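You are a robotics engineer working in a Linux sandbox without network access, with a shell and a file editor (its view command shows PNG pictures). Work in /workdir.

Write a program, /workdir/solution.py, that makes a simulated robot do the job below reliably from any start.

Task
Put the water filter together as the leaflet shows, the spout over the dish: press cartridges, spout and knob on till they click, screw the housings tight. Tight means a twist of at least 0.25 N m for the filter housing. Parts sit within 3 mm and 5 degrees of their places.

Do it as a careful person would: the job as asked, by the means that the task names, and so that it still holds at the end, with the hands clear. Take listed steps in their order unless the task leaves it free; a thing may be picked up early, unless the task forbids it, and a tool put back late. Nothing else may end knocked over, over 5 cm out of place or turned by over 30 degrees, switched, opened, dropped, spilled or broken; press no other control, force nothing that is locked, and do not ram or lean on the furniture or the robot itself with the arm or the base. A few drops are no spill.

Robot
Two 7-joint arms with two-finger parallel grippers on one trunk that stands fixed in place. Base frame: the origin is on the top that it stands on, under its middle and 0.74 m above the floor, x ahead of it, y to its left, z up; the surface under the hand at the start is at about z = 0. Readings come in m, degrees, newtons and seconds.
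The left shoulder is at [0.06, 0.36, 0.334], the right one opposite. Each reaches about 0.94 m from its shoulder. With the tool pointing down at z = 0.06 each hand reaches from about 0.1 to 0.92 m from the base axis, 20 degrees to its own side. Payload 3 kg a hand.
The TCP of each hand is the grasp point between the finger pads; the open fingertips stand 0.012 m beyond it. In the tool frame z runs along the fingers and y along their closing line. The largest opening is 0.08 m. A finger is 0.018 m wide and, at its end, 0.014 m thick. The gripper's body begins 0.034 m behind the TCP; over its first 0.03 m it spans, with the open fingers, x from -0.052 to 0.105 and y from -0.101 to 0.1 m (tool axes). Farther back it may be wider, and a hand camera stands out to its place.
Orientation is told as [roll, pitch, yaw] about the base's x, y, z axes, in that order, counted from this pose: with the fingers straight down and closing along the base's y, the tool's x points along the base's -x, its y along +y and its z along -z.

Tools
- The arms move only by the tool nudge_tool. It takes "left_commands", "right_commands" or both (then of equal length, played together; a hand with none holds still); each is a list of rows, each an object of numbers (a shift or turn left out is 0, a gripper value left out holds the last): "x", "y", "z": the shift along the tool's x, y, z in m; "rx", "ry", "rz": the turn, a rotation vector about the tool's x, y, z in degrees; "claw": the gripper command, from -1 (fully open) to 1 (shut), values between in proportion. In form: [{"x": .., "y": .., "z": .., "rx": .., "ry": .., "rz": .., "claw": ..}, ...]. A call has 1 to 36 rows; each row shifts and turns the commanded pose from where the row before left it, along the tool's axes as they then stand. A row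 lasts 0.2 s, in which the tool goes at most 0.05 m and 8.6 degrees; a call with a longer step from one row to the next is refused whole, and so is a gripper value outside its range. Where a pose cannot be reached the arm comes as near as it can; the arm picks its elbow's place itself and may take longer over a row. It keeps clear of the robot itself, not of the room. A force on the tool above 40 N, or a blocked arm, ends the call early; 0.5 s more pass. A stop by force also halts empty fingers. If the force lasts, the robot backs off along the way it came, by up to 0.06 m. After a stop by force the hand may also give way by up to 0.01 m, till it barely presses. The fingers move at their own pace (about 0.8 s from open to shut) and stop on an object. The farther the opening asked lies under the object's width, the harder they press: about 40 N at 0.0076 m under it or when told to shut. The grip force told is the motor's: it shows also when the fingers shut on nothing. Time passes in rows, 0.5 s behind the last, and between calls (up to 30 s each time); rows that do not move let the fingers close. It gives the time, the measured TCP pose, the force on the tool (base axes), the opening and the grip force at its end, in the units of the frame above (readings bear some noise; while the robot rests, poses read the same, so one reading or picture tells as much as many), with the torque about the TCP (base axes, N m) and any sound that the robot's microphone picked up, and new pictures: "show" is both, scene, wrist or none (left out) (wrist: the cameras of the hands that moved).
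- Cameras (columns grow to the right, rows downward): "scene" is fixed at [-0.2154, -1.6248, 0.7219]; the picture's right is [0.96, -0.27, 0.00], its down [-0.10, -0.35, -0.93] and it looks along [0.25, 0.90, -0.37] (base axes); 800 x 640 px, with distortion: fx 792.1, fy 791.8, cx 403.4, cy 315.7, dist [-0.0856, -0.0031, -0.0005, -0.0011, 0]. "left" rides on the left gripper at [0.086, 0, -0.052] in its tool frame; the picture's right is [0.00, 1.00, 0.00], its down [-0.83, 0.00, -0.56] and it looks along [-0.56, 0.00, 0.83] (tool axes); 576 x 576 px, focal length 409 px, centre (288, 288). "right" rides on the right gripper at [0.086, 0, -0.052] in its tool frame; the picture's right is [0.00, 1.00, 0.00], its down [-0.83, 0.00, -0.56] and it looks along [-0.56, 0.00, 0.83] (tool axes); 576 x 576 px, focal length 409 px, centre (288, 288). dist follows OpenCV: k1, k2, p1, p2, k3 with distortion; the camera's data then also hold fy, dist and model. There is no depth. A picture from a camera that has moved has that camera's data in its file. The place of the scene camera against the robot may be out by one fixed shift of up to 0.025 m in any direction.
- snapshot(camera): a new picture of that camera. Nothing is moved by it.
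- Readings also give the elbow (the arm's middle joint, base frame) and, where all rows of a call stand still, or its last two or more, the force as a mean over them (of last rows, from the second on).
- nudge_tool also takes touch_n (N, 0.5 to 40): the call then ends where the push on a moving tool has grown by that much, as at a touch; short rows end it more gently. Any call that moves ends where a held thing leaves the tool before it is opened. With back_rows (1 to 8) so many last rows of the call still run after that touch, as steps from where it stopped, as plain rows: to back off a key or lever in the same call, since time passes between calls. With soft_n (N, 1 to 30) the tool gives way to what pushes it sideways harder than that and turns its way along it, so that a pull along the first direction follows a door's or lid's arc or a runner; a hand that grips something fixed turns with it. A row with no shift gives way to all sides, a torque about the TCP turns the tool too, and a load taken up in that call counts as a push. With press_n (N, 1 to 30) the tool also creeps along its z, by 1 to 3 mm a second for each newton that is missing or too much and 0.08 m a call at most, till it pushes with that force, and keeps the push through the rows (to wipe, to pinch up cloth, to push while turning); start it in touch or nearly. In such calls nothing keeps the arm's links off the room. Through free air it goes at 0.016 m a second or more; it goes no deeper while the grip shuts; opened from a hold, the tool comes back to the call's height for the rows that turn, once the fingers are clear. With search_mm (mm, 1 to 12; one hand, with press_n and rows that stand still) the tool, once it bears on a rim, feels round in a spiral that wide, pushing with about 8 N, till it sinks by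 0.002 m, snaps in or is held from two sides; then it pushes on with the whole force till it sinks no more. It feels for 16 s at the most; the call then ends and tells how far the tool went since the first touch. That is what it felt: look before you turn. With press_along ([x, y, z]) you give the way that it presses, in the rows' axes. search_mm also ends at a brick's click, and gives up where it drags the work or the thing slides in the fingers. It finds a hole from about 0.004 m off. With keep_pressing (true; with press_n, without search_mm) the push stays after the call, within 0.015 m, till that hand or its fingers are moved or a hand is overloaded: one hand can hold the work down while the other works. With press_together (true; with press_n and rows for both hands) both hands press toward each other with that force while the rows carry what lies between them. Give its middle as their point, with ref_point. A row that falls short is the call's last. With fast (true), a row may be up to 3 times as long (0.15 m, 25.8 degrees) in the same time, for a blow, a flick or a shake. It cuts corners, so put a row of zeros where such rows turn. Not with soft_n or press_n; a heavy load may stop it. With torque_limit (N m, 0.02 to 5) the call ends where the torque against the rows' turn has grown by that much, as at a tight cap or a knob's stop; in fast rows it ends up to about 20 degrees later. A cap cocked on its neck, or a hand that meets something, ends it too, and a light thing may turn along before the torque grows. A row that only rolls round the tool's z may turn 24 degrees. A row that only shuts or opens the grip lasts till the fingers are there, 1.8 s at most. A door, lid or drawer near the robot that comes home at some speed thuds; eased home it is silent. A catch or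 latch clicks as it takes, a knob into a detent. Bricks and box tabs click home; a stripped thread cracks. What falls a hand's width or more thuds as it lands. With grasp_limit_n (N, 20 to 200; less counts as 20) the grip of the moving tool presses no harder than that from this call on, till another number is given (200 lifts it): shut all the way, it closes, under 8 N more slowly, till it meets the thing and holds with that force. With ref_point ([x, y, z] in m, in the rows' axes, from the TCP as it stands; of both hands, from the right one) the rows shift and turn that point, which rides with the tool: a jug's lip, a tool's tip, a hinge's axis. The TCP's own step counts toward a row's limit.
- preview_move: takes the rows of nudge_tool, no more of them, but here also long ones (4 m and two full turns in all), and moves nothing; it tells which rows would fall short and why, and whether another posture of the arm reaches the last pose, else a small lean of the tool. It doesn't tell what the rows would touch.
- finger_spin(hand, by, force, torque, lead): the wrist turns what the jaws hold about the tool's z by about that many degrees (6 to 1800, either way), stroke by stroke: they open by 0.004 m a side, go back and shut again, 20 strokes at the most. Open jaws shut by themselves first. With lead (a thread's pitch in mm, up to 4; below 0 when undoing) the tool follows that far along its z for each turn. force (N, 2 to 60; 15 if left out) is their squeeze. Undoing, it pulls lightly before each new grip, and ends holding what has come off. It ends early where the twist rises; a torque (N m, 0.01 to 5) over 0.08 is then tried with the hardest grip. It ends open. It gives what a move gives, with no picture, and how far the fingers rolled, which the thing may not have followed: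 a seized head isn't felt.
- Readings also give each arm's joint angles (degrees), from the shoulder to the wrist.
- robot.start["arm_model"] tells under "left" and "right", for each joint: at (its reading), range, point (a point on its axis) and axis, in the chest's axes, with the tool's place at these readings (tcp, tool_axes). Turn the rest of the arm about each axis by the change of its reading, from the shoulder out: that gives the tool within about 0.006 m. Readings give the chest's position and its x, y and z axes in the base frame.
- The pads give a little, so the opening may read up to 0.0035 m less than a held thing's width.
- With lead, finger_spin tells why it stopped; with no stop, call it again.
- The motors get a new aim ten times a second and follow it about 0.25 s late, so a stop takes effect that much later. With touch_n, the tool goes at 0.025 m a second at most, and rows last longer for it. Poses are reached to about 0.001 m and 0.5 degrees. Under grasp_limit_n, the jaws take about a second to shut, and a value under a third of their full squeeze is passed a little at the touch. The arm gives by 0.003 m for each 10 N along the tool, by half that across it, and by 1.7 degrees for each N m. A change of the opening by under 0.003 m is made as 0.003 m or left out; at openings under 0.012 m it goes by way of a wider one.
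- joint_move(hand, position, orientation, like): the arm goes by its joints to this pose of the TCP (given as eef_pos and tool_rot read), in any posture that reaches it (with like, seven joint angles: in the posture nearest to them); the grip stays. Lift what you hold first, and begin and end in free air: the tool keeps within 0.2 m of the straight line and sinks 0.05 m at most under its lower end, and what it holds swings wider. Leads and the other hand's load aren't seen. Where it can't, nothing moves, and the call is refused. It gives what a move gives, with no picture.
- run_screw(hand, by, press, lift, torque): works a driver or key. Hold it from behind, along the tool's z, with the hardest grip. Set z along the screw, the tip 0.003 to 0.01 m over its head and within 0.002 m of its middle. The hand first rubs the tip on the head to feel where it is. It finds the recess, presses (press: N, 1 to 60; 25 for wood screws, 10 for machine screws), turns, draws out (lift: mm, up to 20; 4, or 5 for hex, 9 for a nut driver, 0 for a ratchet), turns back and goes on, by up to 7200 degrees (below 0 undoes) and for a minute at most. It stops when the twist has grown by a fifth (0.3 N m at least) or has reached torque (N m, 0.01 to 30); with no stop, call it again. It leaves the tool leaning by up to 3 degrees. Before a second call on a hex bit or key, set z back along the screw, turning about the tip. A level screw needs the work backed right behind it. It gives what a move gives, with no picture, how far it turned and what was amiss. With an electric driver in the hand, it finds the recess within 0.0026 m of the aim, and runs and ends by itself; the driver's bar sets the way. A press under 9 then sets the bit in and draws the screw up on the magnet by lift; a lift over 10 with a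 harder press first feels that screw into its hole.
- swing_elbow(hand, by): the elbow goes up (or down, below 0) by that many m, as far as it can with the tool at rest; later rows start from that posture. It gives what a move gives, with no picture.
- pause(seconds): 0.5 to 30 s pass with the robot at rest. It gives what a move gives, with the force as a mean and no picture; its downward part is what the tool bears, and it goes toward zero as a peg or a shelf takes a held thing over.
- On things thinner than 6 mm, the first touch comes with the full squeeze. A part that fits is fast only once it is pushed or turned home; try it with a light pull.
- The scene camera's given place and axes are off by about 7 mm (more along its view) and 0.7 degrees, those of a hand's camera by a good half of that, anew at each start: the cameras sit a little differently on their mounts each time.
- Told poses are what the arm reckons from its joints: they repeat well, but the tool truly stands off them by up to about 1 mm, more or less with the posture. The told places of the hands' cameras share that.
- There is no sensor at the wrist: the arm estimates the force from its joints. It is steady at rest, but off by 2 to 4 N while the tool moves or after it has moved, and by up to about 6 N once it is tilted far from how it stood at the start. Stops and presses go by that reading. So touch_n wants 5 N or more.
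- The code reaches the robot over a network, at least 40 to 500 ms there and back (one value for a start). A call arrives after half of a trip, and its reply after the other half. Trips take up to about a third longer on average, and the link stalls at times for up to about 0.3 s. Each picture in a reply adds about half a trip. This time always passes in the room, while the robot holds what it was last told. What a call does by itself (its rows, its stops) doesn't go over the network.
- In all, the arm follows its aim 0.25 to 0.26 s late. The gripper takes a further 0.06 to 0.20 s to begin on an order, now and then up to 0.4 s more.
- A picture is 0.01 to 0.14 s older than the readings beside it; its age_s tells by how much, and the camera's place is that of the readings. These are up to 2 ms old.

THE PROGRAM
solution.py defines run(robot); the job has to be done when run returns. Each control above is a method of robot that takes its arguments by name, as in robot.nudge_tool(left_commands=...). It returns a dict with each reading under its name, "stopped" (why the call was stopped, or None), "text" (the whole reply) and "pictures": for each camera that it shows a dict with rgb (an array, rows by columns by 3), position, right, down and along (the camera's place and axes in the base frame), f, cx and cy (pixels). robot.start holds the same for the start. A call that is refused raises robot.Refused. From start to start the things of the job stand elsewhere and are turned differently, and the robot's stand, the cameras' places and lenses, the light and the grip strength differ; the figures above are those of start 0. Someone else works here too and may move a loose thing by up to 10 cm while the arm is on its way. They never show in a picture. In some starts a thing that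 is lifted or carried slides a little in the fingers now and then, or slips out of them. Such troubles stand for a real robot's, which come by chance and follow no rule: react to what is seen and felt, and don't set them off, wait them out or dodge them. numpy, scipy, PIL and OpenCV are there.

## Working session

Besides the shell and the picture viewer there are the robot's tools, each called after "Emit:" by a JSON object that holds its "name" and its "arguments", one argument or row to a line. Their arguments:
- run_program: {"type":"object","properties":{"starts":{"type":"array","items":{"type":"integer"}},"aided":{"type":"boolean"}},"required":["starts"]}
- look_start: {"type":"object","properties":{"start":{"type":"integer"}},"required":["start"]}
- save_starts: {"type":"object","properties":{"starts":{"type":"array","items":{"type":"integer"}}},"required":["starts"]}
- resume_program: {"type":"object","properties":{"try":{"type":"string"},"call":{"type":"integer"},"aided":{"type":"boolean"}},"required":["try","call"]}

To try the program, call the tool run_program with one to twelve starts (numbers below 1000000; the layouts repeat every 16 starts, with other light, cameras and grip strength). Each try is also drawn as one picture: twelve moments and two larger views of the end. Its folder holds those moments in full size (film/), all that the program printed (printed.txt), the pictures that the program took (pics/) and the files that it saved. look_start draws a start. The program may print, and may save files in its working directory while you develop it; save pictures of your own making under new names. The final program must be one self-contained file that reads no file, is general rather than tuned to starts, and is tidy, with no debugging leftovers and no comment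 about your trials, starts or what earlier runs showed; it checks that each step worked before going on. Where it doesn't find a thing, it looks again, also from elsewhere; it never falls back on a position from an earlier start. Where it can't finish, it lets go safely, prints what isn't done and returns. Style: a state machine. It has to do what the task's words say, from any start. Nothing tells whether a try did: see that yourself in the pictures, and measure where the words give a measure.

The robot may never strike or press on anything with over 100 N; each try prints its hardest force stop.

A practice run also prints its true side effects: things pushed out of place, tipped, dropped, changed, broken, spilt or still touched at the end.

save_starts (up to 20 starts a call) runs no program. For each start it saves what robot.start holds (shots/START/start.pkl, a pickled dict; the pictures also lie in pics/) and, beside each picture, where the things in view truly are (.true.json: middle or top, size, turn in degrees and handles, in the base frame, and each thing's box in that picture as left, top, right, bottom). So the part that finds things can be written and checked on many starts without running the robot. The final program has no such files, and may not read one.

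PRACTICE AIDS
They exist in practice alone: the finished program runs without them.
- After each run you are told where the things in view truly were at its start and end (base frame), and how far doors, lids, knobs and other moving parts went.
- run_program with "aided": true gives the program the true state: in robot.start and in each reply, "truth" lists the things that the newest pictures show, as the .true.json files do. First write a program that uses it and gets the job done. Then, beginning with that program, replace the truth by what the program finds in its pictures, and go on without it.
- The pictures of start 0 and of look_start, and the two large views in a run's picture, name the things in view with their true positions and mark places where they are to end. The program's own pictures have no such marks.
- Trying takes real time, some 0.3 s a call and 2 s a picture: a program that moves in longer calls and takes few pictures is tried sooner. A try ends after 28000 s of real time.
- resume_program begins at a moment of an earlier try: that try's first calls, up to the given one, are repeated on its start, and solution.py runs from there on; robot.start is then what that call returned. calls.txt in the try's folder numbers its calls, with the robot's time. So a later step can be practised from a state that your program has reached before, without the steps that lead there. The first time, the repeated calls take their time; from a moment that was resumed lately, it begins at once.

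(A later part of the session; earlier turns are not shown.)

View /workdir/runs/002_start1/pics/000_scene.png

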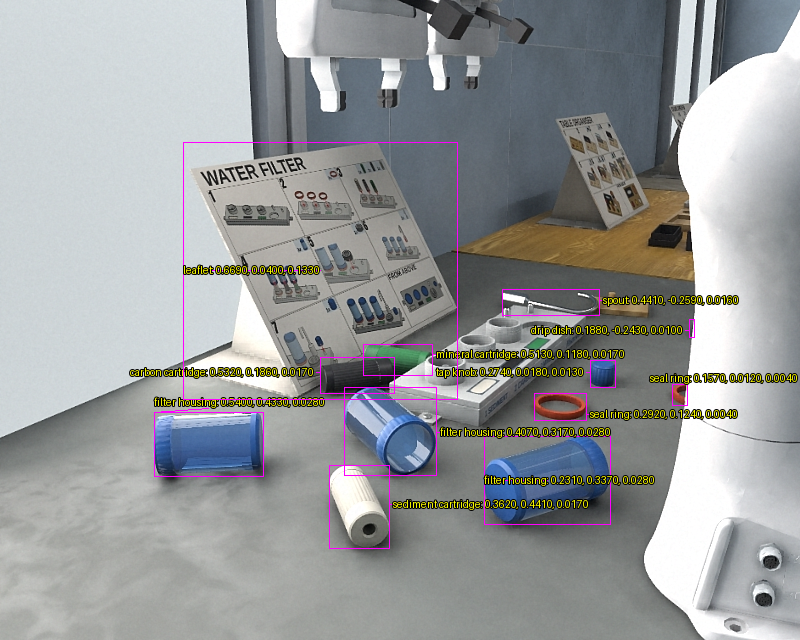

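```bash
cd /workdir; cat > /tmp/l.py <<'E'
import json,pickle
for s in range(16):
    t=json.load(open(f'shots/{s}/pics/000_scene.true.json'))
    d=pickle.load(open(f'shots/{s}/start.pkl','rb'))
    print('== start',s,'cam',d['pictures']['scene']['position'],'L',d['left_eef_pos'],'R',d['right_eef_pos'])
    for x in sorted(t['things'],key=lambda x:x['name']):
        print('   ',x['name'].ljust(20),x['centre'],x['size'],x['yaw'],x['tilt'],x['foot_top_z'],{k:v for k,v in x.items() if k not in('name','centre','size','yaw','tilt','foot_top_z','box')} or '')
E
python3 /tmp/l.py
```

```text
== start 0 cam [-0.2154 -1.6248  0.7219] L [0.5695, 0.1279, 0.3274] R [0.4879, -0.3593, 0.2583]
    carbon cartridge     [0.325, 0.126, 0.017] [0.034, 0.034, 0.085] 12.0 90 [0.0, 0.034] 
    drip dish            [0.302, -0.499, 0.01] [0.056, 0.056, 0.02] -41.0 0 [0.0, 0.02] 
    filter housing       [0.082, 0.22, 0.028] [0.056, 0.056, 0.098] -9.0 90 [0.0, 0.056] 
    filter housing       [0.504, 0.273, 0.028] [0.056, 0.056, 0.098] -45.0 90 [0.0, 0.056] 
    leaflet              [0.619, -0.11, 0.133] [0.42, 0.193, 0.265] -90.0 0 [0.0, 0.265] 
    mineral cartridge    [0.327, 0.322, 0.017] [0.034, 0.034, 0.085] 171.0 90 [0.0, 0.034] 
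    seal ring            [0.192, -0.5, 0.004] [0.059, 0.059, 0.008] -36.0 0 [0.0, 0.008] 
    seal ring            [0.212, -0.297, 0.004] [0.059, 0.059, 0.008] -8.0 0 [0.0, 0.008] 
    sediment cartridge   [0.461, 0.128, 0.017] [0.034, 0.034, 0.085] -101.0 90 [0.0, 0.034] 
    spout                [0.419, -0.09, 0.075] [0.026, 0.073, 0.15] -102.0 0 [0.0, 0.15] 
    spout rest           [0.35, -0.4, 0.014] [0.07, 0.09, 0.028] -90.0 0 [0.0, 0.028] 
    tap knob             [0.267, -0.135, 0.013] [0.029, 0.029, 0.026] 117.0 0 [0.0, 0.026] 
== start 1 cam [0.0122 0.9388 0.3911] L [0.444, 0.2978, 0.3535] R [0.5447, -0.1018, 0.3636]
    carbon cartridge     [0.532, 0.186, 0.017] [0.034, 0.034, 0.085] 49.0 90 [0.0, 0.034] 
    drip dish            [0.188, -0.243, 0.01] [0.056, 0.056, 0.02] -17.0 0 [0.0, 0.02] 
    filter housing       [0.54, 0.433, 0.028] [0.056, 0.056, 0.098] 37.0 90 [0.0, 0.056] 
    filter housing       [0.231, 0.337, 0.028] [0.056, 0.056, 0.098] -122.0 90 [0.0, 0.056] 
    filter housing       [0.407, 0.317, 0.028] [0.056, 0.056, 0.098] 147.0 90 [0.0, 0.056] 
    leaflet              [0.669, 0.04, 0.133] [0.42, 0.193, 0.265] -90.0 0 [0.0, 0.265] 
    mineral cartridge    [0.513, 0.118, 0.017] [0.034, 0.034, 0.085] -173.0 90 [0.0, 0.034] 
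    seal ring            [0.292, 0.124, 0.004] [0.059, 0.059, 0.008] 83.0 0 [0.0, 0.008] 
    seal ring            [0.157, 0.012, 0.004] [0.059, 0.059, 0.008] -34.0 0 [0.0, 0.008] 
    sediment cartridge   [0.362, 0.441, 0.017] [0.034, 0.034, 0.085] -44.0 90 [0.0, 0.034] 
    spout                [0.441, -0.259, 0.016] [0.026, 0.073, 0.15] 103.0 93 [-0.01, 0.043] 
    tap knob             [0.274, 0.018, 0.013] [0.029, 0.029, 0.026] 118.0 0 [0.0, 0.026] 
== start 2 cam [ 0.1134 -0.8563  0.4916] L [0.555, 0.3754, 0.2757] R [0.6944, -0.3599, 0.2754]
    carbon cartridge     [0.492, 0.195, 0.017] [0.034, 0.034, 0.085] 86.0 90 [0.0, 0.034] 
    drip dish            [0.227, -0.223, 0.01] [0.056, 0.056, 0.02] 39.0 0 [0.0, 0.02] 
    filter housing       [0.344, 0.264, 0.028] [0.056, 0.056, 0.098] 43.0 90 [0.0, 0.056] 
    filter housing       [0.192, 0.27, 0.028] [0.056, 0.056, 0.098] 107.0 90 [0.0, 0.056] 
    filter housing       [0.596, 0.344, 0.028] [0.056, 0.056, 0.098] 89.0 90 [0.0, 0.056] 
    leaflet              [0.659, 0.042, 0.133] [0.42, 0.193, 0.265] -88.0 0 [0.0, 0.265] 
    mineral cartridge    [0.499, 0.04, 0.017] [0.034, 0.034, 0.085] 158.0 90 [0.0, 0.034] 
    seal ring            [0.295, 0.059, 0.004] [0.059, 0.059, 0.008] -179.0 0 [0.0, 0.008] 
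    seal ring            [0.207, 0.16, 0.004] [0.059, 0.059, 0.008] -176.0 0 [0.0, 0.008] 
    seal ring            [0.285, -0.042, 0.004] [0.059, 0.059, 0.008] 69.0 0 [0.0, 0.008] 
    sediment cartridge   [0.393, 0.419, 0.017] [0.034, 0.034, 0.085] -68.0 90 [0.0, 0.034] 
    spout                [0.36, -0.396, 0.009] [0.026, 0.073, 0.15] 144.0 94 [-0.01, 0.029] 
    spout rest           [0.406, -0.293, 0.014] [0.07, 0.09, 0.028] -91.0 0 [0.0, 0.028] 
    tap knob             [0.594, -0.237, 0.013] [0.029, 0.029, 0.026] -81.0 0 [0.0, 0.026] 
== start 3 cam [0.1562 0.8166 0.3776] L [0.5818, 0.1884, 0.3232] R [0.5511, -0.3113, 0.3269]
    carbon cartridge     [0.299, 0.125, 0.017] [0.034, 0.034, 0.085] -32.0 90 [0.0, 0.034] 
    drip dish            [0.297, -0.396, 0.01] [0.056, 0.056, 0.02] -145.0 0 [0.0, 0.02] 
    filter housing       [0.34, 0.287, 0.028] [0.056, 0.056, 0.098] 91.0 90 [0.0, 0.056] 
    filter housing       [0.439, 0.203, 0.028] [0.056, 0.056, 0.098] -131.0 90 [0.0, 0.056] 
    filter housing       [0.217, 0.304, 0.028] [0.056, 0.056, 0.098] 61.0 90 [0.0, 0.056] 
    leaflet              [0.674, -0.083, 0.133] [0.42, 0.193, 0.265] -91.0 0 [0.0, 0.265] 
    mineral cartridge    [0.31, -0.03, 0.017] [0.034, 0.034, 0.085] -127.0 90 [0.0, 0.034] 
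    seal ring            [0.505, -0.182, 0.004] [0.059, 0.059, 0.008] 110.0 0 [0.0, 0.008] 
    seal ring            [0.128, 0.105, 0.004] [0.059, 0.059, 0.008] -111.0 0 [0.0, 0.008] 
    seal ring            [0.181, -0.097, 0.004] [0.059, 0.059, 0.008] -127.0 0 [0.0, 0.008] 
    sediment cartridge   [0.161, -0.001, 0.017] [0.034, 0.034, 0.085] -155.0 90 [0.0, 0.034] 
    spout                [0.301, -0.184, 0.009] [0.026, 0.073, 0.15] 98.0 94 [-0.01, 0.029] 
    spout rest           [0.4, -0.35, 0.014] [0.07, 0.09, 0.028] -90.0 0 [0.0, 0.028] 
    tap knob             [0.103, -0.225, 0.013] [0.029, 0.029, 0.026] -44.0 0 [0.0, 0.026] 
== start 4 cam [-0.056   0.0256  1.0358] L [0.5351, 0.4281, 0.3463] R [0.5492, -0.1384, 0.2944]
    carbon cartridge     [0.368, 0.273, 0.017] [0.034, 0.034, 0.085] 86.0 90 [0.0, 0.034] 
    drip dish            [0.197, -0.262, 0.01] [0.056, 0.056, 0.02] -144.0 0 [0.0, 0.02] 
    filter housing       [0.509, 0.282, 0.028] [0.056, 0.056, 0.098] -11.0 90 [0.0, 0.056] 
    filter housing       [0.242, 0.378, 0.028] [0.056, 0.056, 0.098] -42.0 90 [0.0, 0.056] 
    filter housing       [0.254, 0.257, 0.028] [0.056, 0.056, 0.098] 151.0 90 [0.0, 0.056] 
    leaflet              [0.621, -0.026, 0.133] [0.42, 0.193, 0.265] -88.0 0 [0.0, 0.265] 
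    mineral cartridge    [0.215, 0.109, 0.017] [0.034, 0.034, 0.085] -16.0 90 [0.0, 0.034] 
    seal ring            [0.455, 0.068, 0.004] [0.059, 0.059, 0.008] 106.0 0 [0.0, 0.008] 
    seal ring            [0.185, 0.001, 0.004] [0.059, 0.059, 0.008] -14.0 0 [0.0, 0.008] 
    seal ring            [0.076, -0.098, 0.004] [0.059, 0.059, 0.008] -83.0 0 [0.0, 0.008] 
    sediment cartridge   [0.055, 0.145, 0.017] [0.034, 0.034, 0.085] 159.0 90 [0.0, 0.034] 
    spout                [0.071, -0.201, 0.009] [0.026, 0.073, 0.15] -19.0 94 [-0.01, 0.029] 
    spout rest           [0.35, -0.3, 0.014] [0.07, 0.09, 0.028] -90.0 0 [0.0, 0.028] 
    tap knob             [0.259, -0.062, 0.013] [0.029, 0.029, 0.026] 118.0 0 [0.0, 0.026] 
== start 5 cam [-0.0333  1.0347  0.3765] L [0.4149, 0.5434, 0.3538] R [0.4806, 0.0699, 0.2708]
    carbon cartridge     [0.375, 0.545, 0.017] [0.034, 0.034, 0.085] -100.0 90 [0.0, 0.034] 
    filter housing       [0.599, 0.479, 0.028] [0.056, 0.056, 0.098] -50.0 90 [0.0, 0.056] 
    filter housing       [0.214, 0.435, 0.028] [0.056, 0.056, 0.098] 31.0 90 [0.0, 0.056] 
    filter housing       [0.489, 0.37, 0.028] [0.056, 0.056, 0.098] 6.0 90 [0.0, 0.056] 
    leaflet              [0.669, 0.14, 0.133] [0.42, 0.193, 0.265] -90.0 0 [0.0, 0.265] 
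    mineral cartridge    [0.19, 0.316, 0.017] [0.034, 0.034, 0.085] -125.0 90 [0.0, 0.034] 
    seal ring            [0.498, 0.157, 0.004] [0.059, 0.059, 0.008] -51.0 0 [0.0, 0.008] 
    seal ring            [0.293, 0.161, 0.004] [0.059, 0.059, 0.008] -117.0 0 [0.0, 0.008] 
    seal ring            [0.175, 0.141, 0.004] [0.059, 0.059, 0.008] -146.0 0 [0.0, 0.008] 
    sediment cartridge   [0.28, 0.314, 0.017] [0.034, 0.034, 0.085] -104.0 90 [0.0, 0.034] 
    spout                [0.231, -0.092, 0.009] [0.026, 0.073, 0.15] -104.0 94 [-0.01, 0.029] 
    spout rest           [0.4, -0.15, 0.014] [0.07, 0.09, 0.028] -90.0 0 [0.0, 0.028] 
    tap knob             [0.523, 0.043, 0.013] [0.029, 0.029, 0.026] 17.0 0 [0.0, 0.026] 
== start 6 cam [-0.3457 -1.8832  0.8199] L [0.532, 0.3211, 0.3619] R [0.5586, -0.1392, 0.3365]
    drip dish            [0.208, -0.142, 0.01] [0.056, 0.056, 0.02] 104.0 0 [0.0, 0.02] 
    filter housing       [0.155, 0.123, 0.027] [0.056, 0.056, 0.098] 84.0 90 [-0.005, 0.06] 
    filter housing       [0.145, 0.221, 0.028] [0.056, 0.056, 0.098] 31.0 90 [-0.009, 0.065] 
    filter housing       [0.514, 0.202, 0.028] [0.056, 0.056, 0.098] -5.0 90 [0.0, 0.056] 
    leaflet              [0.669, -0.06, 0.133] [0.42, 0.193, 0.265] -90.0 0 [0.0, 0.265] 
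    mineral cartridge    [0.365, 0.202, 0.017] [0.034, 0.034, 0.085] 17.0 90 [0.0, 0.034] 
    seal ring            [0.323, -0.049, 0.004] [0.059, 0.059, 0.008] 76.0 0 [0.0, 0.008] 
    seal ring            [0.514, 0.056, 0.004] [0.059, 0.059, 0.008] -74.0 0 [0.0, 0.008] 
    seal ring            [0.313, -0.148, 0.004] [0.059, 0.059, 0.008] -108.0 0 [0.0, 0.008] 
    sediment cartridge   [0.282, 0.064, 0.017] [0.034, 0.034, 0.085] 86.0 90 [0.0, 0.034] 
    spout                [0.52, -0.15, 0.009] [0.026, 0.073, 0.15] 99.0 94 [-0.01, 0.029] 
    spout rest           [0.4, -0.35, 0.014] [0.07, 0.09, 0.028] -90.0 0 [0.0, 0.028] 
    tap knob             [0.333, -0.26, 0.013] [0.029, 0.029, 0.026] 35.0 0 [0.0, 0.026] 
== start 7 cam [ 0.0784 -0.8309  0.5424] L [0.6058, 0.3121, 0.2636] R [0.5294, -0.235, 0.3442]
    carbon cartridge     [0.408, 0.355, 0.017] [0.034, 0.034, 0.085] -97.0 90 [0.0, 0.034] 
    drip dish            [0.27, -0.415, 0.01] [0.056, 0.056, 0.02] -18.0 0 [0.0, 0.02] 
    filter housing       [0.309, 0.042, 0.028] [0.056, 0.056, 0.098] -111.0 90 [0.0, 0.056] 
    filter housing       [0.279, 0.385, 0.028] [0.056, 0.056, 0.098] -48.0 90 [0.0, 0.056] 
    filter housing       [0.466, 0.187, 0.028] [0.056, 0.056, 0.098] 145.0 90 [0.0, 0.056] 
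    leaflet              [0.677, 0.007, 0.133] [0.42, 0.193, 0.265] -90.0 0 [0.0, 0.265] 
    mineral cartridge    [0.194, 0.213, 0.017] [0.034, 0.034, 0.085] -155.0 90 [0.0, 0.034] 
    seal ring            [0.508, -0.093, 0.004] [0.059, 0.059, 0.008] 140.0 0 [0.0, 0.008] 
    seal ring            [0.257, -0.168, 0.004] [0.059, 0.059, 0.008] -98.0 0 [0.0, 0.008] 
    seal ring            [0.189, -0.264, 0.004] [0.059, 0.059, 0.008] 82.0 0 [0.0, 0.008] 
    sediment cartridge   [0.34, 0.233, 0.017] [0.034, 0.034, 0.085] -30.0 90 [0.0, 0.034] 
    spout                [0.464, -0.286, 0.014] [0.026, 0.073, 0.15] 108.0 91 [-0.003, 0.03] 
    spout rest           [0.4, -0.35, 0.014] [0.07, 0.09, 0.028] -90.0 0 [0.0, 0.028] 
    tap knob             [0.33, -0.118, 0.013] [0.029, 0.029, 0.026] -88.0 0 [0.0, 0.026] 
== start 8 cam [0.0572 0.7852 0.3771] L [0.5758, 0.1131, 0.3163] R [0.5542, -0.3329, 0.3423]
    carbon cartridge     [0.484, 0.073, 0.017] [0.034, 0.034, 0.085] 11.0 90 [-0.001, 0.035] 
    filter housing       [0.272, 0.125, 0.028] [0.056, 0.056, 0.098] 32.0 90 [0.0, 0.056] 
    filter housing       [0.439, 0.143, 0.028] [0.056, 0.056, 0.098] 10.0 90 [0.0, 0.056] 
    filter housing       [0.409, 0.256, 0.028] [0.056, 0.056, 0.098] -81.0 90 [0.0, 0.056] 
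    leaflet              [0.666, -0.103, 0.133] [0.42, 0.193, 0.265] -89.0 0 [0.0, 0.265] 
    mineral cartridge    [0.119, 0.143, 0.017] [0.034, 0.034, 0.085] 24.0 90 [0.0, 0.034] 
    seal ring            [0.5, -0.196, 0.004] [0.059, 0.059, 0.008] 17.0 0 [0.0, 0.008] 
    seal ring            [0.232, -0.12, 0.004] [0.059, 0.059, 0.008] 38.0 0 [0.0, 0.008] 
    seal ring            [0.204, -0.015, 0.004] [0.059, 0.059, 0.008] 6.0 0 [0.0, 0.008] 
    sediment cartridge   [0.494, -0.039, 0.017] [0.034, 0.034, 0.085] 100.0 90 [0.0, 0.034] 
    spout                [0.392, -0.521, 0.009] [0.026, 0.073, 0.15] -150.0 94 [-0.01, 0.029] 
    spout rest           [0.324, -0.426, 0.014] [0.07, 0.09, 0.028] -114.0 0 [0.0, 0.028] 
    tap knob             [0.318, 0.003, 0.013] [0.029, 0.029, 0.026] -37.0 0 [0.0, 0.026] 
== start 9 cam [ 0.0203 -0.9001  0.3329] L [0.5103, 0.3263, 0.3637] R [0.6104, -0.1621, 0.2823]
    carbon cartridge     [0.326, 0.351, 0.017] [0.034, 0.034, 0.085] -114.0 90 [0.0, 0.034] 
    drip dish            [0.302, -0.37, 0.01] [0.056, 0.056, 0.02] -4.0 0 [0.0, 0.02] 
    filter housing       [0.361, 0.161, 0.028] [0.056, 0.056, 0.098] -171.0 90 [0.0, 0.056] 
    filter housing       [0.498, 0.305, 0.028] [0.056, 0.056, 0.098] 169.0 90 [0.0, 0.056] 
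    leaflet              [0.669, -0.06, 0.133] [0.42, 0.193, 0.265] -90.0 0 [0.0, 0.265] 
    mineral cartridge    [0.167, 0.103, 0.017] [0.034, 0.034, 0.085] 147.0 90 [0.0, 0.034] 
    seal ring            [0.5, 0.154, 0.004] [0.059, 0.059, 0.008] 32.0 0 [0.0, 0.008] 
    seal ring            [0.249, 0.15, 0.004] [0.059, 0.059, 0.008] 155.0 0 [0.0, 0.008] 
    seal ring            [0.498, -0.078, 0.004] [0.059, 0.059, 0.008] 168.0 0 [0.0, 0.008] 
    sediment cartridge   [0.282, 0.008, 0.017] [0.034, 0.034, 0.085] -120.0 90 [0.0, 0.034] 
    spout                [0.512, -0.007, 0.014] [0.026, 0.073, 0.15] 77.0 98 [-0.009, 0.037] 
    spout rest           [0.4, -0.35, 0.014] [0.07, 0.09, 0.028] -90.0 0 [0.0, 0.028] 
    tap knob             [0.44, -0.448, 0.013] [0.029, 0.029, 0.026] 105.0 0 [0.0, 0.026] 
== start 10 cam [ 0.154  -0.7608  0.3454] L [0.4707, 0.4039, 0.3478] R [0.5245, 0.003, 0.3325]
    carbon cartridge     [0.337, 0.308, 0.017] [0.034, 0.034, 0.085] -100.0 90 [0.0, 0.034] 
    drip dish            [0.496, -0.134, 0.01] [0.056, 0.056, 0.02] 124.0 0 [0.0, 0.02] 
    filter housing       [0.256, 0.212, 0.028] [0.056, 0.056, 0.098] 7.0 90 [0.0, 0.056] 
    filter housing       [0.517, 0.233, 0.028] [0.056, 0.056, 0.098] 94.0 90 [0.0, 0.056] 
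    filter housing       [0.097, 0.181, 0.028] [0.056, 0.056, 0.098] 5.0 90 [0.0, 0.056] 
    leaflet              [0.669, -0.005, 0.133] [0.42, 0.193, 0.265] -91.0 0 [0.0, 0.265] 
    mineral cartridge    [0.303, 0.064, 0.017] [0.034, 0.034, 0.085] -55.0 90 [0.0, 0.034] 
    seal ring            [0.198, 0.112, 0.004] [0.059, 0.059, 0.008] -96.0 0 [0.0, 0.008] 
    seal ring            [0.128, -0.118, 0.004] [0.059, 0.059, 0.008] -31.0 0 [0.0, 0.008] 
    seal ring            [0.202, 0.021, 0.004] [0.059, 0.059, 0.008] 180.0 0 [0.0, 0.008] 
    sediment cartridge   [0.201, 0.349, 0.017] [0.034, 0.034, 0.085] -107.0 90 [0.0, 0.034] 
    spout                [0.219, -0.106, 0.009] [0.026, 0.073, 0.15] 49.0 94 [-0.01, 0.029] 
    spout rest           [0.4, -0.25, 0.014] [0.07, 0.09, 0.028] -90.0 0 [0.0, 0.028] 
    tap knob             [0.508, 0.025, 0.013] [0.029, 0.029, 0.026] 164.0 0 [0.0, 0.026] 
== start 11 cam [-0.3731 -1.9297  0.8281] L [0.4655, 0.2184, 0.3192] R [0.6165, -0.257, 0.3529]
    carbon cartridge     [0.512, 0.242, 0.017] [0.034, 0.034, 0.085] -63.0 90 [0.0, 0.034] 
    drip dish            [0.306, -0.303, 0.01] [0.056, 0.056, 0.02] -94.0 0 [0.0, 0.02] 
    filter housing       [0.308, 0.164, 0.028] [0.056, 0.056, 0.098] -172.0 90 [0.0, 0.056] 
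    filter housing       [0.329, 0.31, 0.028] [0.056, 0.056, 0.098] -142.0 90 [0.0, 0.056] 
    leaflet              [0.663, -0.108, 0.133] [0.42, 0.193, 0.265] -88.0 0 [0.0, 0.265] 
    mineral cartridge    [0.331, 0.079, 0.043] [0.034, 0.034, 0.085] 179.0 0 [0.0, 0.085] 
    seal ring            [0.248, 0.044, 0.004] [0.059, 0.059, 0.008] -7.0 0 [0.0, 0.008] 
    seal ring            [0.306, -0.1, 0.004] [0.059, 0.059, 0.008] 95.0 0 [0.0, 0.008] 
    sediment cartridge   [0.327, -0.006, 0.017] [0.034, 0.034, 0.085] -86.0 90 [0.0, 0.034] 
    spout                [0.18, -0.17, 0.009] [0.026, 0.073, 0.15] -154.0 94 [-0.01, 0.029] 
    spout rest           [0.4, -0.35, 0.014] [0.07, 0.09, 0.028] -90.0 0 [0.0, 0.028] 
    tap knob             [0.524, -0.107, 0.013] [0.029, 0.029, 0.026] 123.0 0 [0.0, 0.026] 
== start 12 cam [-0.3071 -1.5433  0.4995] L [0.5526, 0.0593, 0.2589] R [0.6944, -0.3601, 0.2589]
    carbon cartridge     [0.195, -0.033, 0.017] [0.034, 0.034, 0.085] 178.0 90 [0.0, 0.034] 
    drip dish            [0.195, -0.278, 0.01] [0.056, 0.056, 0.02] -122.0 0 [0.0, 0.02] 
    filter housing       [0.587, 0.253, 0.028] [0.056, 0.056, 0.098] -45.0 90 [0.0, 0.056] 
    filter housing       [0.205, 0.297, 0.028] [0.056, 0.056, 0.098] -91.0 90 [-0.01, 0.066] 
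    filter housing       [0.405, 0.241, 0.028] [0.056, 0.056, 0.098] -147.0 90 [0.0, 0.056] 
    leaflet              [0.669, -0.06, 0.133] [0.42, 0.193, 0.265] -90.0 0 [0.0, 0.265] 
    mineral cartridge    [0.291, 0.079, 0.017] [0.034, 0.034, 0.085] 68.0 90 [0.0, 0.034] 
    seal ring            [0.293, -0.167, 0.004] [0.059, 0.059, 0.008] 147.0 0 [0.0, 0.008] 
    seal ring            [0.515, -0.125, 0.004] [0.059, 0.059, 0.008] -162.0 0 [0.0, 0.008] 
    seal ring            [0.513, -0.265, 0.004] [0.059, 0.059, 0.008] 6.0 0 [0.0, 0.008] 
    spout                [0.49, -0.133, 0.075] [0.026, 0.073, 0.15] 162.0 0 [0.0, 0.15] 
    spout rest           [0.4, -0.35, 0.014] [0.07, 0.09, 0.028] -90.0 0 [0.0, 0.028] 
== start 13 cam [-0.0817  0.9603  0.4608] L [0.4567, 0.3755, 0.3308] R [0.6524, 0.027, 0.2869]
    carbon cartridge     [0.386, 0.407, 0.017] [0.034, 0.034, 0.085] -136.0 90 [0.0, 0.034] 
    filter housing       [0.432, 0.523, 0.028] [0.056, 0.056, 0.098] 95.0 90 [0.0, 0.056] 
    filter housing       [0.268, 0.349, 0.028] [0.056, 0.056, 0.098] 136.0 90 [0.0, 0.056] 
    filter housing       [0.289, 0.215, 0.028] [0.056, 0.056, 0.098] 82.0 90 [0.0, 0.056] 
    leaflet              [0.669, 0.14, 0.133] [0.42, 0.193, 0.265] -90.0 0 [0.0, 0.265] 
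    mineral cartridge    [0.199, 0.471, 0.017] [0.034, 0.034, 0.085] -137.0 90 [0.0, 0.034] 
    seal ring            [0.507, 0.211, 0.004] [0.059, 0.059, 0.008] -77.0 0 [0.0, 0.008] 
    seal ring            [0.297, 0.099, 0.004] [0.059, 0.059, 0.008] 76.0 0 [0.0, 0.008] 
    sediment cartridge   [0.555, 0.42, 0.017] [0.034, 0.034, 0.085] 142.0 90 [0.0, 0.034] 
    spout                [0.479, -0.229, 0.015] [0.026, 0.073, 0.15] -124.0 98 [-0.012, 0.042] 
    spout rest           [0.47, -0.179, 0.014] [0.07, 0.09, 0.028] -90.0 0 [0.0, 0.028] 
    tap knob             [0.546, -0.135, 0.013] [0.029, 0.029, 0.026] -99.0 0 [0.0, 0.026] 
== start 14 cam [0.069  0.1221 1.0836] L [0.6251, 0.2788, 0.3362] R [0.5683, -0.339, 0.2982]
    carbon cartridge     [0.173, 0.039, 0.017] [0.034, 0.034, 0.085] -134.0 90 [0.0, 0.034] 
    drip dish            [0.421, -0.495, 0.01] [0.056, 0.056, 0.02] -106.0 0 [0.0, 0.02] 
    filter housing       [0.185, -0.068, 0.028] [0.056, 0.056, 0.098] 7.0 90 [0.0, 0.056] 
    filter housing       [0.303, 0.196, 0.028] [0.056, 0.056, 0.098] -27.0 90 [0.0, 0.056] 
    filter housing       [0.52, 0.139, 0.028] [0.056, 0.056, 0.098] 160.0 90 [0.0, 0.056] 
    leaflet              [0.586, -0.154, 0.133] [0.42, 0.193, 0.265] -97.0 0 [0.0, 0.265] 
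    mineral cartridge    [0.324, 0.101, 0.017] [0.034, 0.034, 0.085] 64.0 90 [0.0, 0.034] 
    seal ring            [0.187, 0.276, 0.004] [0.059, 0.059, 0.008] 7.0 0 [0.0, 0.008] 
    seal ring            [0.21, -0.338, 0.004] [0.059, 0.059, 0.008] -98.0 0 [0.0, 0.008] 
    seal ring            [0.315, 0.009, 0.004] [0.059, 0.059, 0.008] -175.0 0 [0.0, 0.008] 
    sediment cartridge   [0.382, 0.325, 0.017] [0.034, 0.034, 0.085] 67.0 90 [0.0, 0.034] 
    spout                [0.179, -0.192, 0.009] [0.026, 0.073, 0.15] 69.0 94 [-0.01, 0.029] 
    spout rest           [0.4, -0.35, 0.014] [0.07, 0.09, 0.028] -90.0 0 [0.0, 0.028] 
    tap knob             [0.274, -0.072, 0.013] [0.029, 0.029, 0.026] 140.0 0 [0.0, 0.026] 
== start 15 cam [ 0.0822 -0.9119  0.4227] L [0.5486, 0.2785, 0.2921] R [0.6943, -0.3609, 0.2926]
    carbon cartridge     [0.545, 0.37, 0.017] [0.034, 0.034, 0.085] -66.0 90 [0.0, 0.034] 
    drip dish            [0.33, -0.47, 0.01] [0.056, 0.056, 0.02] 25.0 0 [0.0, 0.02] 
    filter housing       [0.304, 0.282, 0.028] [0.056, 0.056, 0.098] -177.0 90 [0.0, 0.056] 
    filter housing       [0.428, 0.283, 0.028] [0.056, 0.056, 0.098] 120.0 90 [0.0, 0.056] 
    leaflet              [0.655, -0.027, 0.133] [0.42, 0.193, 0.265] -87.0 0 [0.0, 0.265] 
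    mineral cartridge    [0.162, 0.028, 0.017] [0.034, 0.034, 0.085] -88.0 90 [0.0, 0.034] 
    seal ring            [0.3, -0.075, 0.004] [0.059, 0.059, 0.008] -16.0 0 [0.0, 0.008] 
    seal ring            [0.217, 0.167, 0.004] [0.059, 0.059, 0.008] 130.0 0 [0.0, 0.008] 
    seal ring            [0.238, -0.329, 0.004] [0.059, 0.059, 0.008] -137.0 0 [0.0, 0.008] 
    sediment cartridge   [0.299, 0.055, 0.017] [0.034, 0.034, 0.085] -76.0 90 [0.0, 0.034] 
    spout                [0.313, -0.147, 0.015] [0.026, 0.073, 0.15] -95.0 99 [-0.009, 0.039] 
    spout rest           [0.4, -0.35, 0.014] [0.07, 0.09, 0.028] -90.0 0 [0.0, 0.028] 
    tap knob             [0.504, -0.132, 0.013] [0.029, 0.029, 0.026] 19.0 0 [0.0, 0.026] 
```

```bash
cd /workdir; mkdir -p v; python3 -c "
import cv2,numpy as np,pickle
ims=[pickle.load(open(f'shots/{s}/start.pkl','rb'))['pictures']['scene']['rgb'][...,::-1] for s in range(16)]
for k in range(4):
    a=ims[4*k:4*k+4]
    cv2.imwrite(f'v/sc{k}.png',np.vstack([np.hstack(a[:2]),np.hstack(a[2:])]))
"
```

```text
(no output)
```

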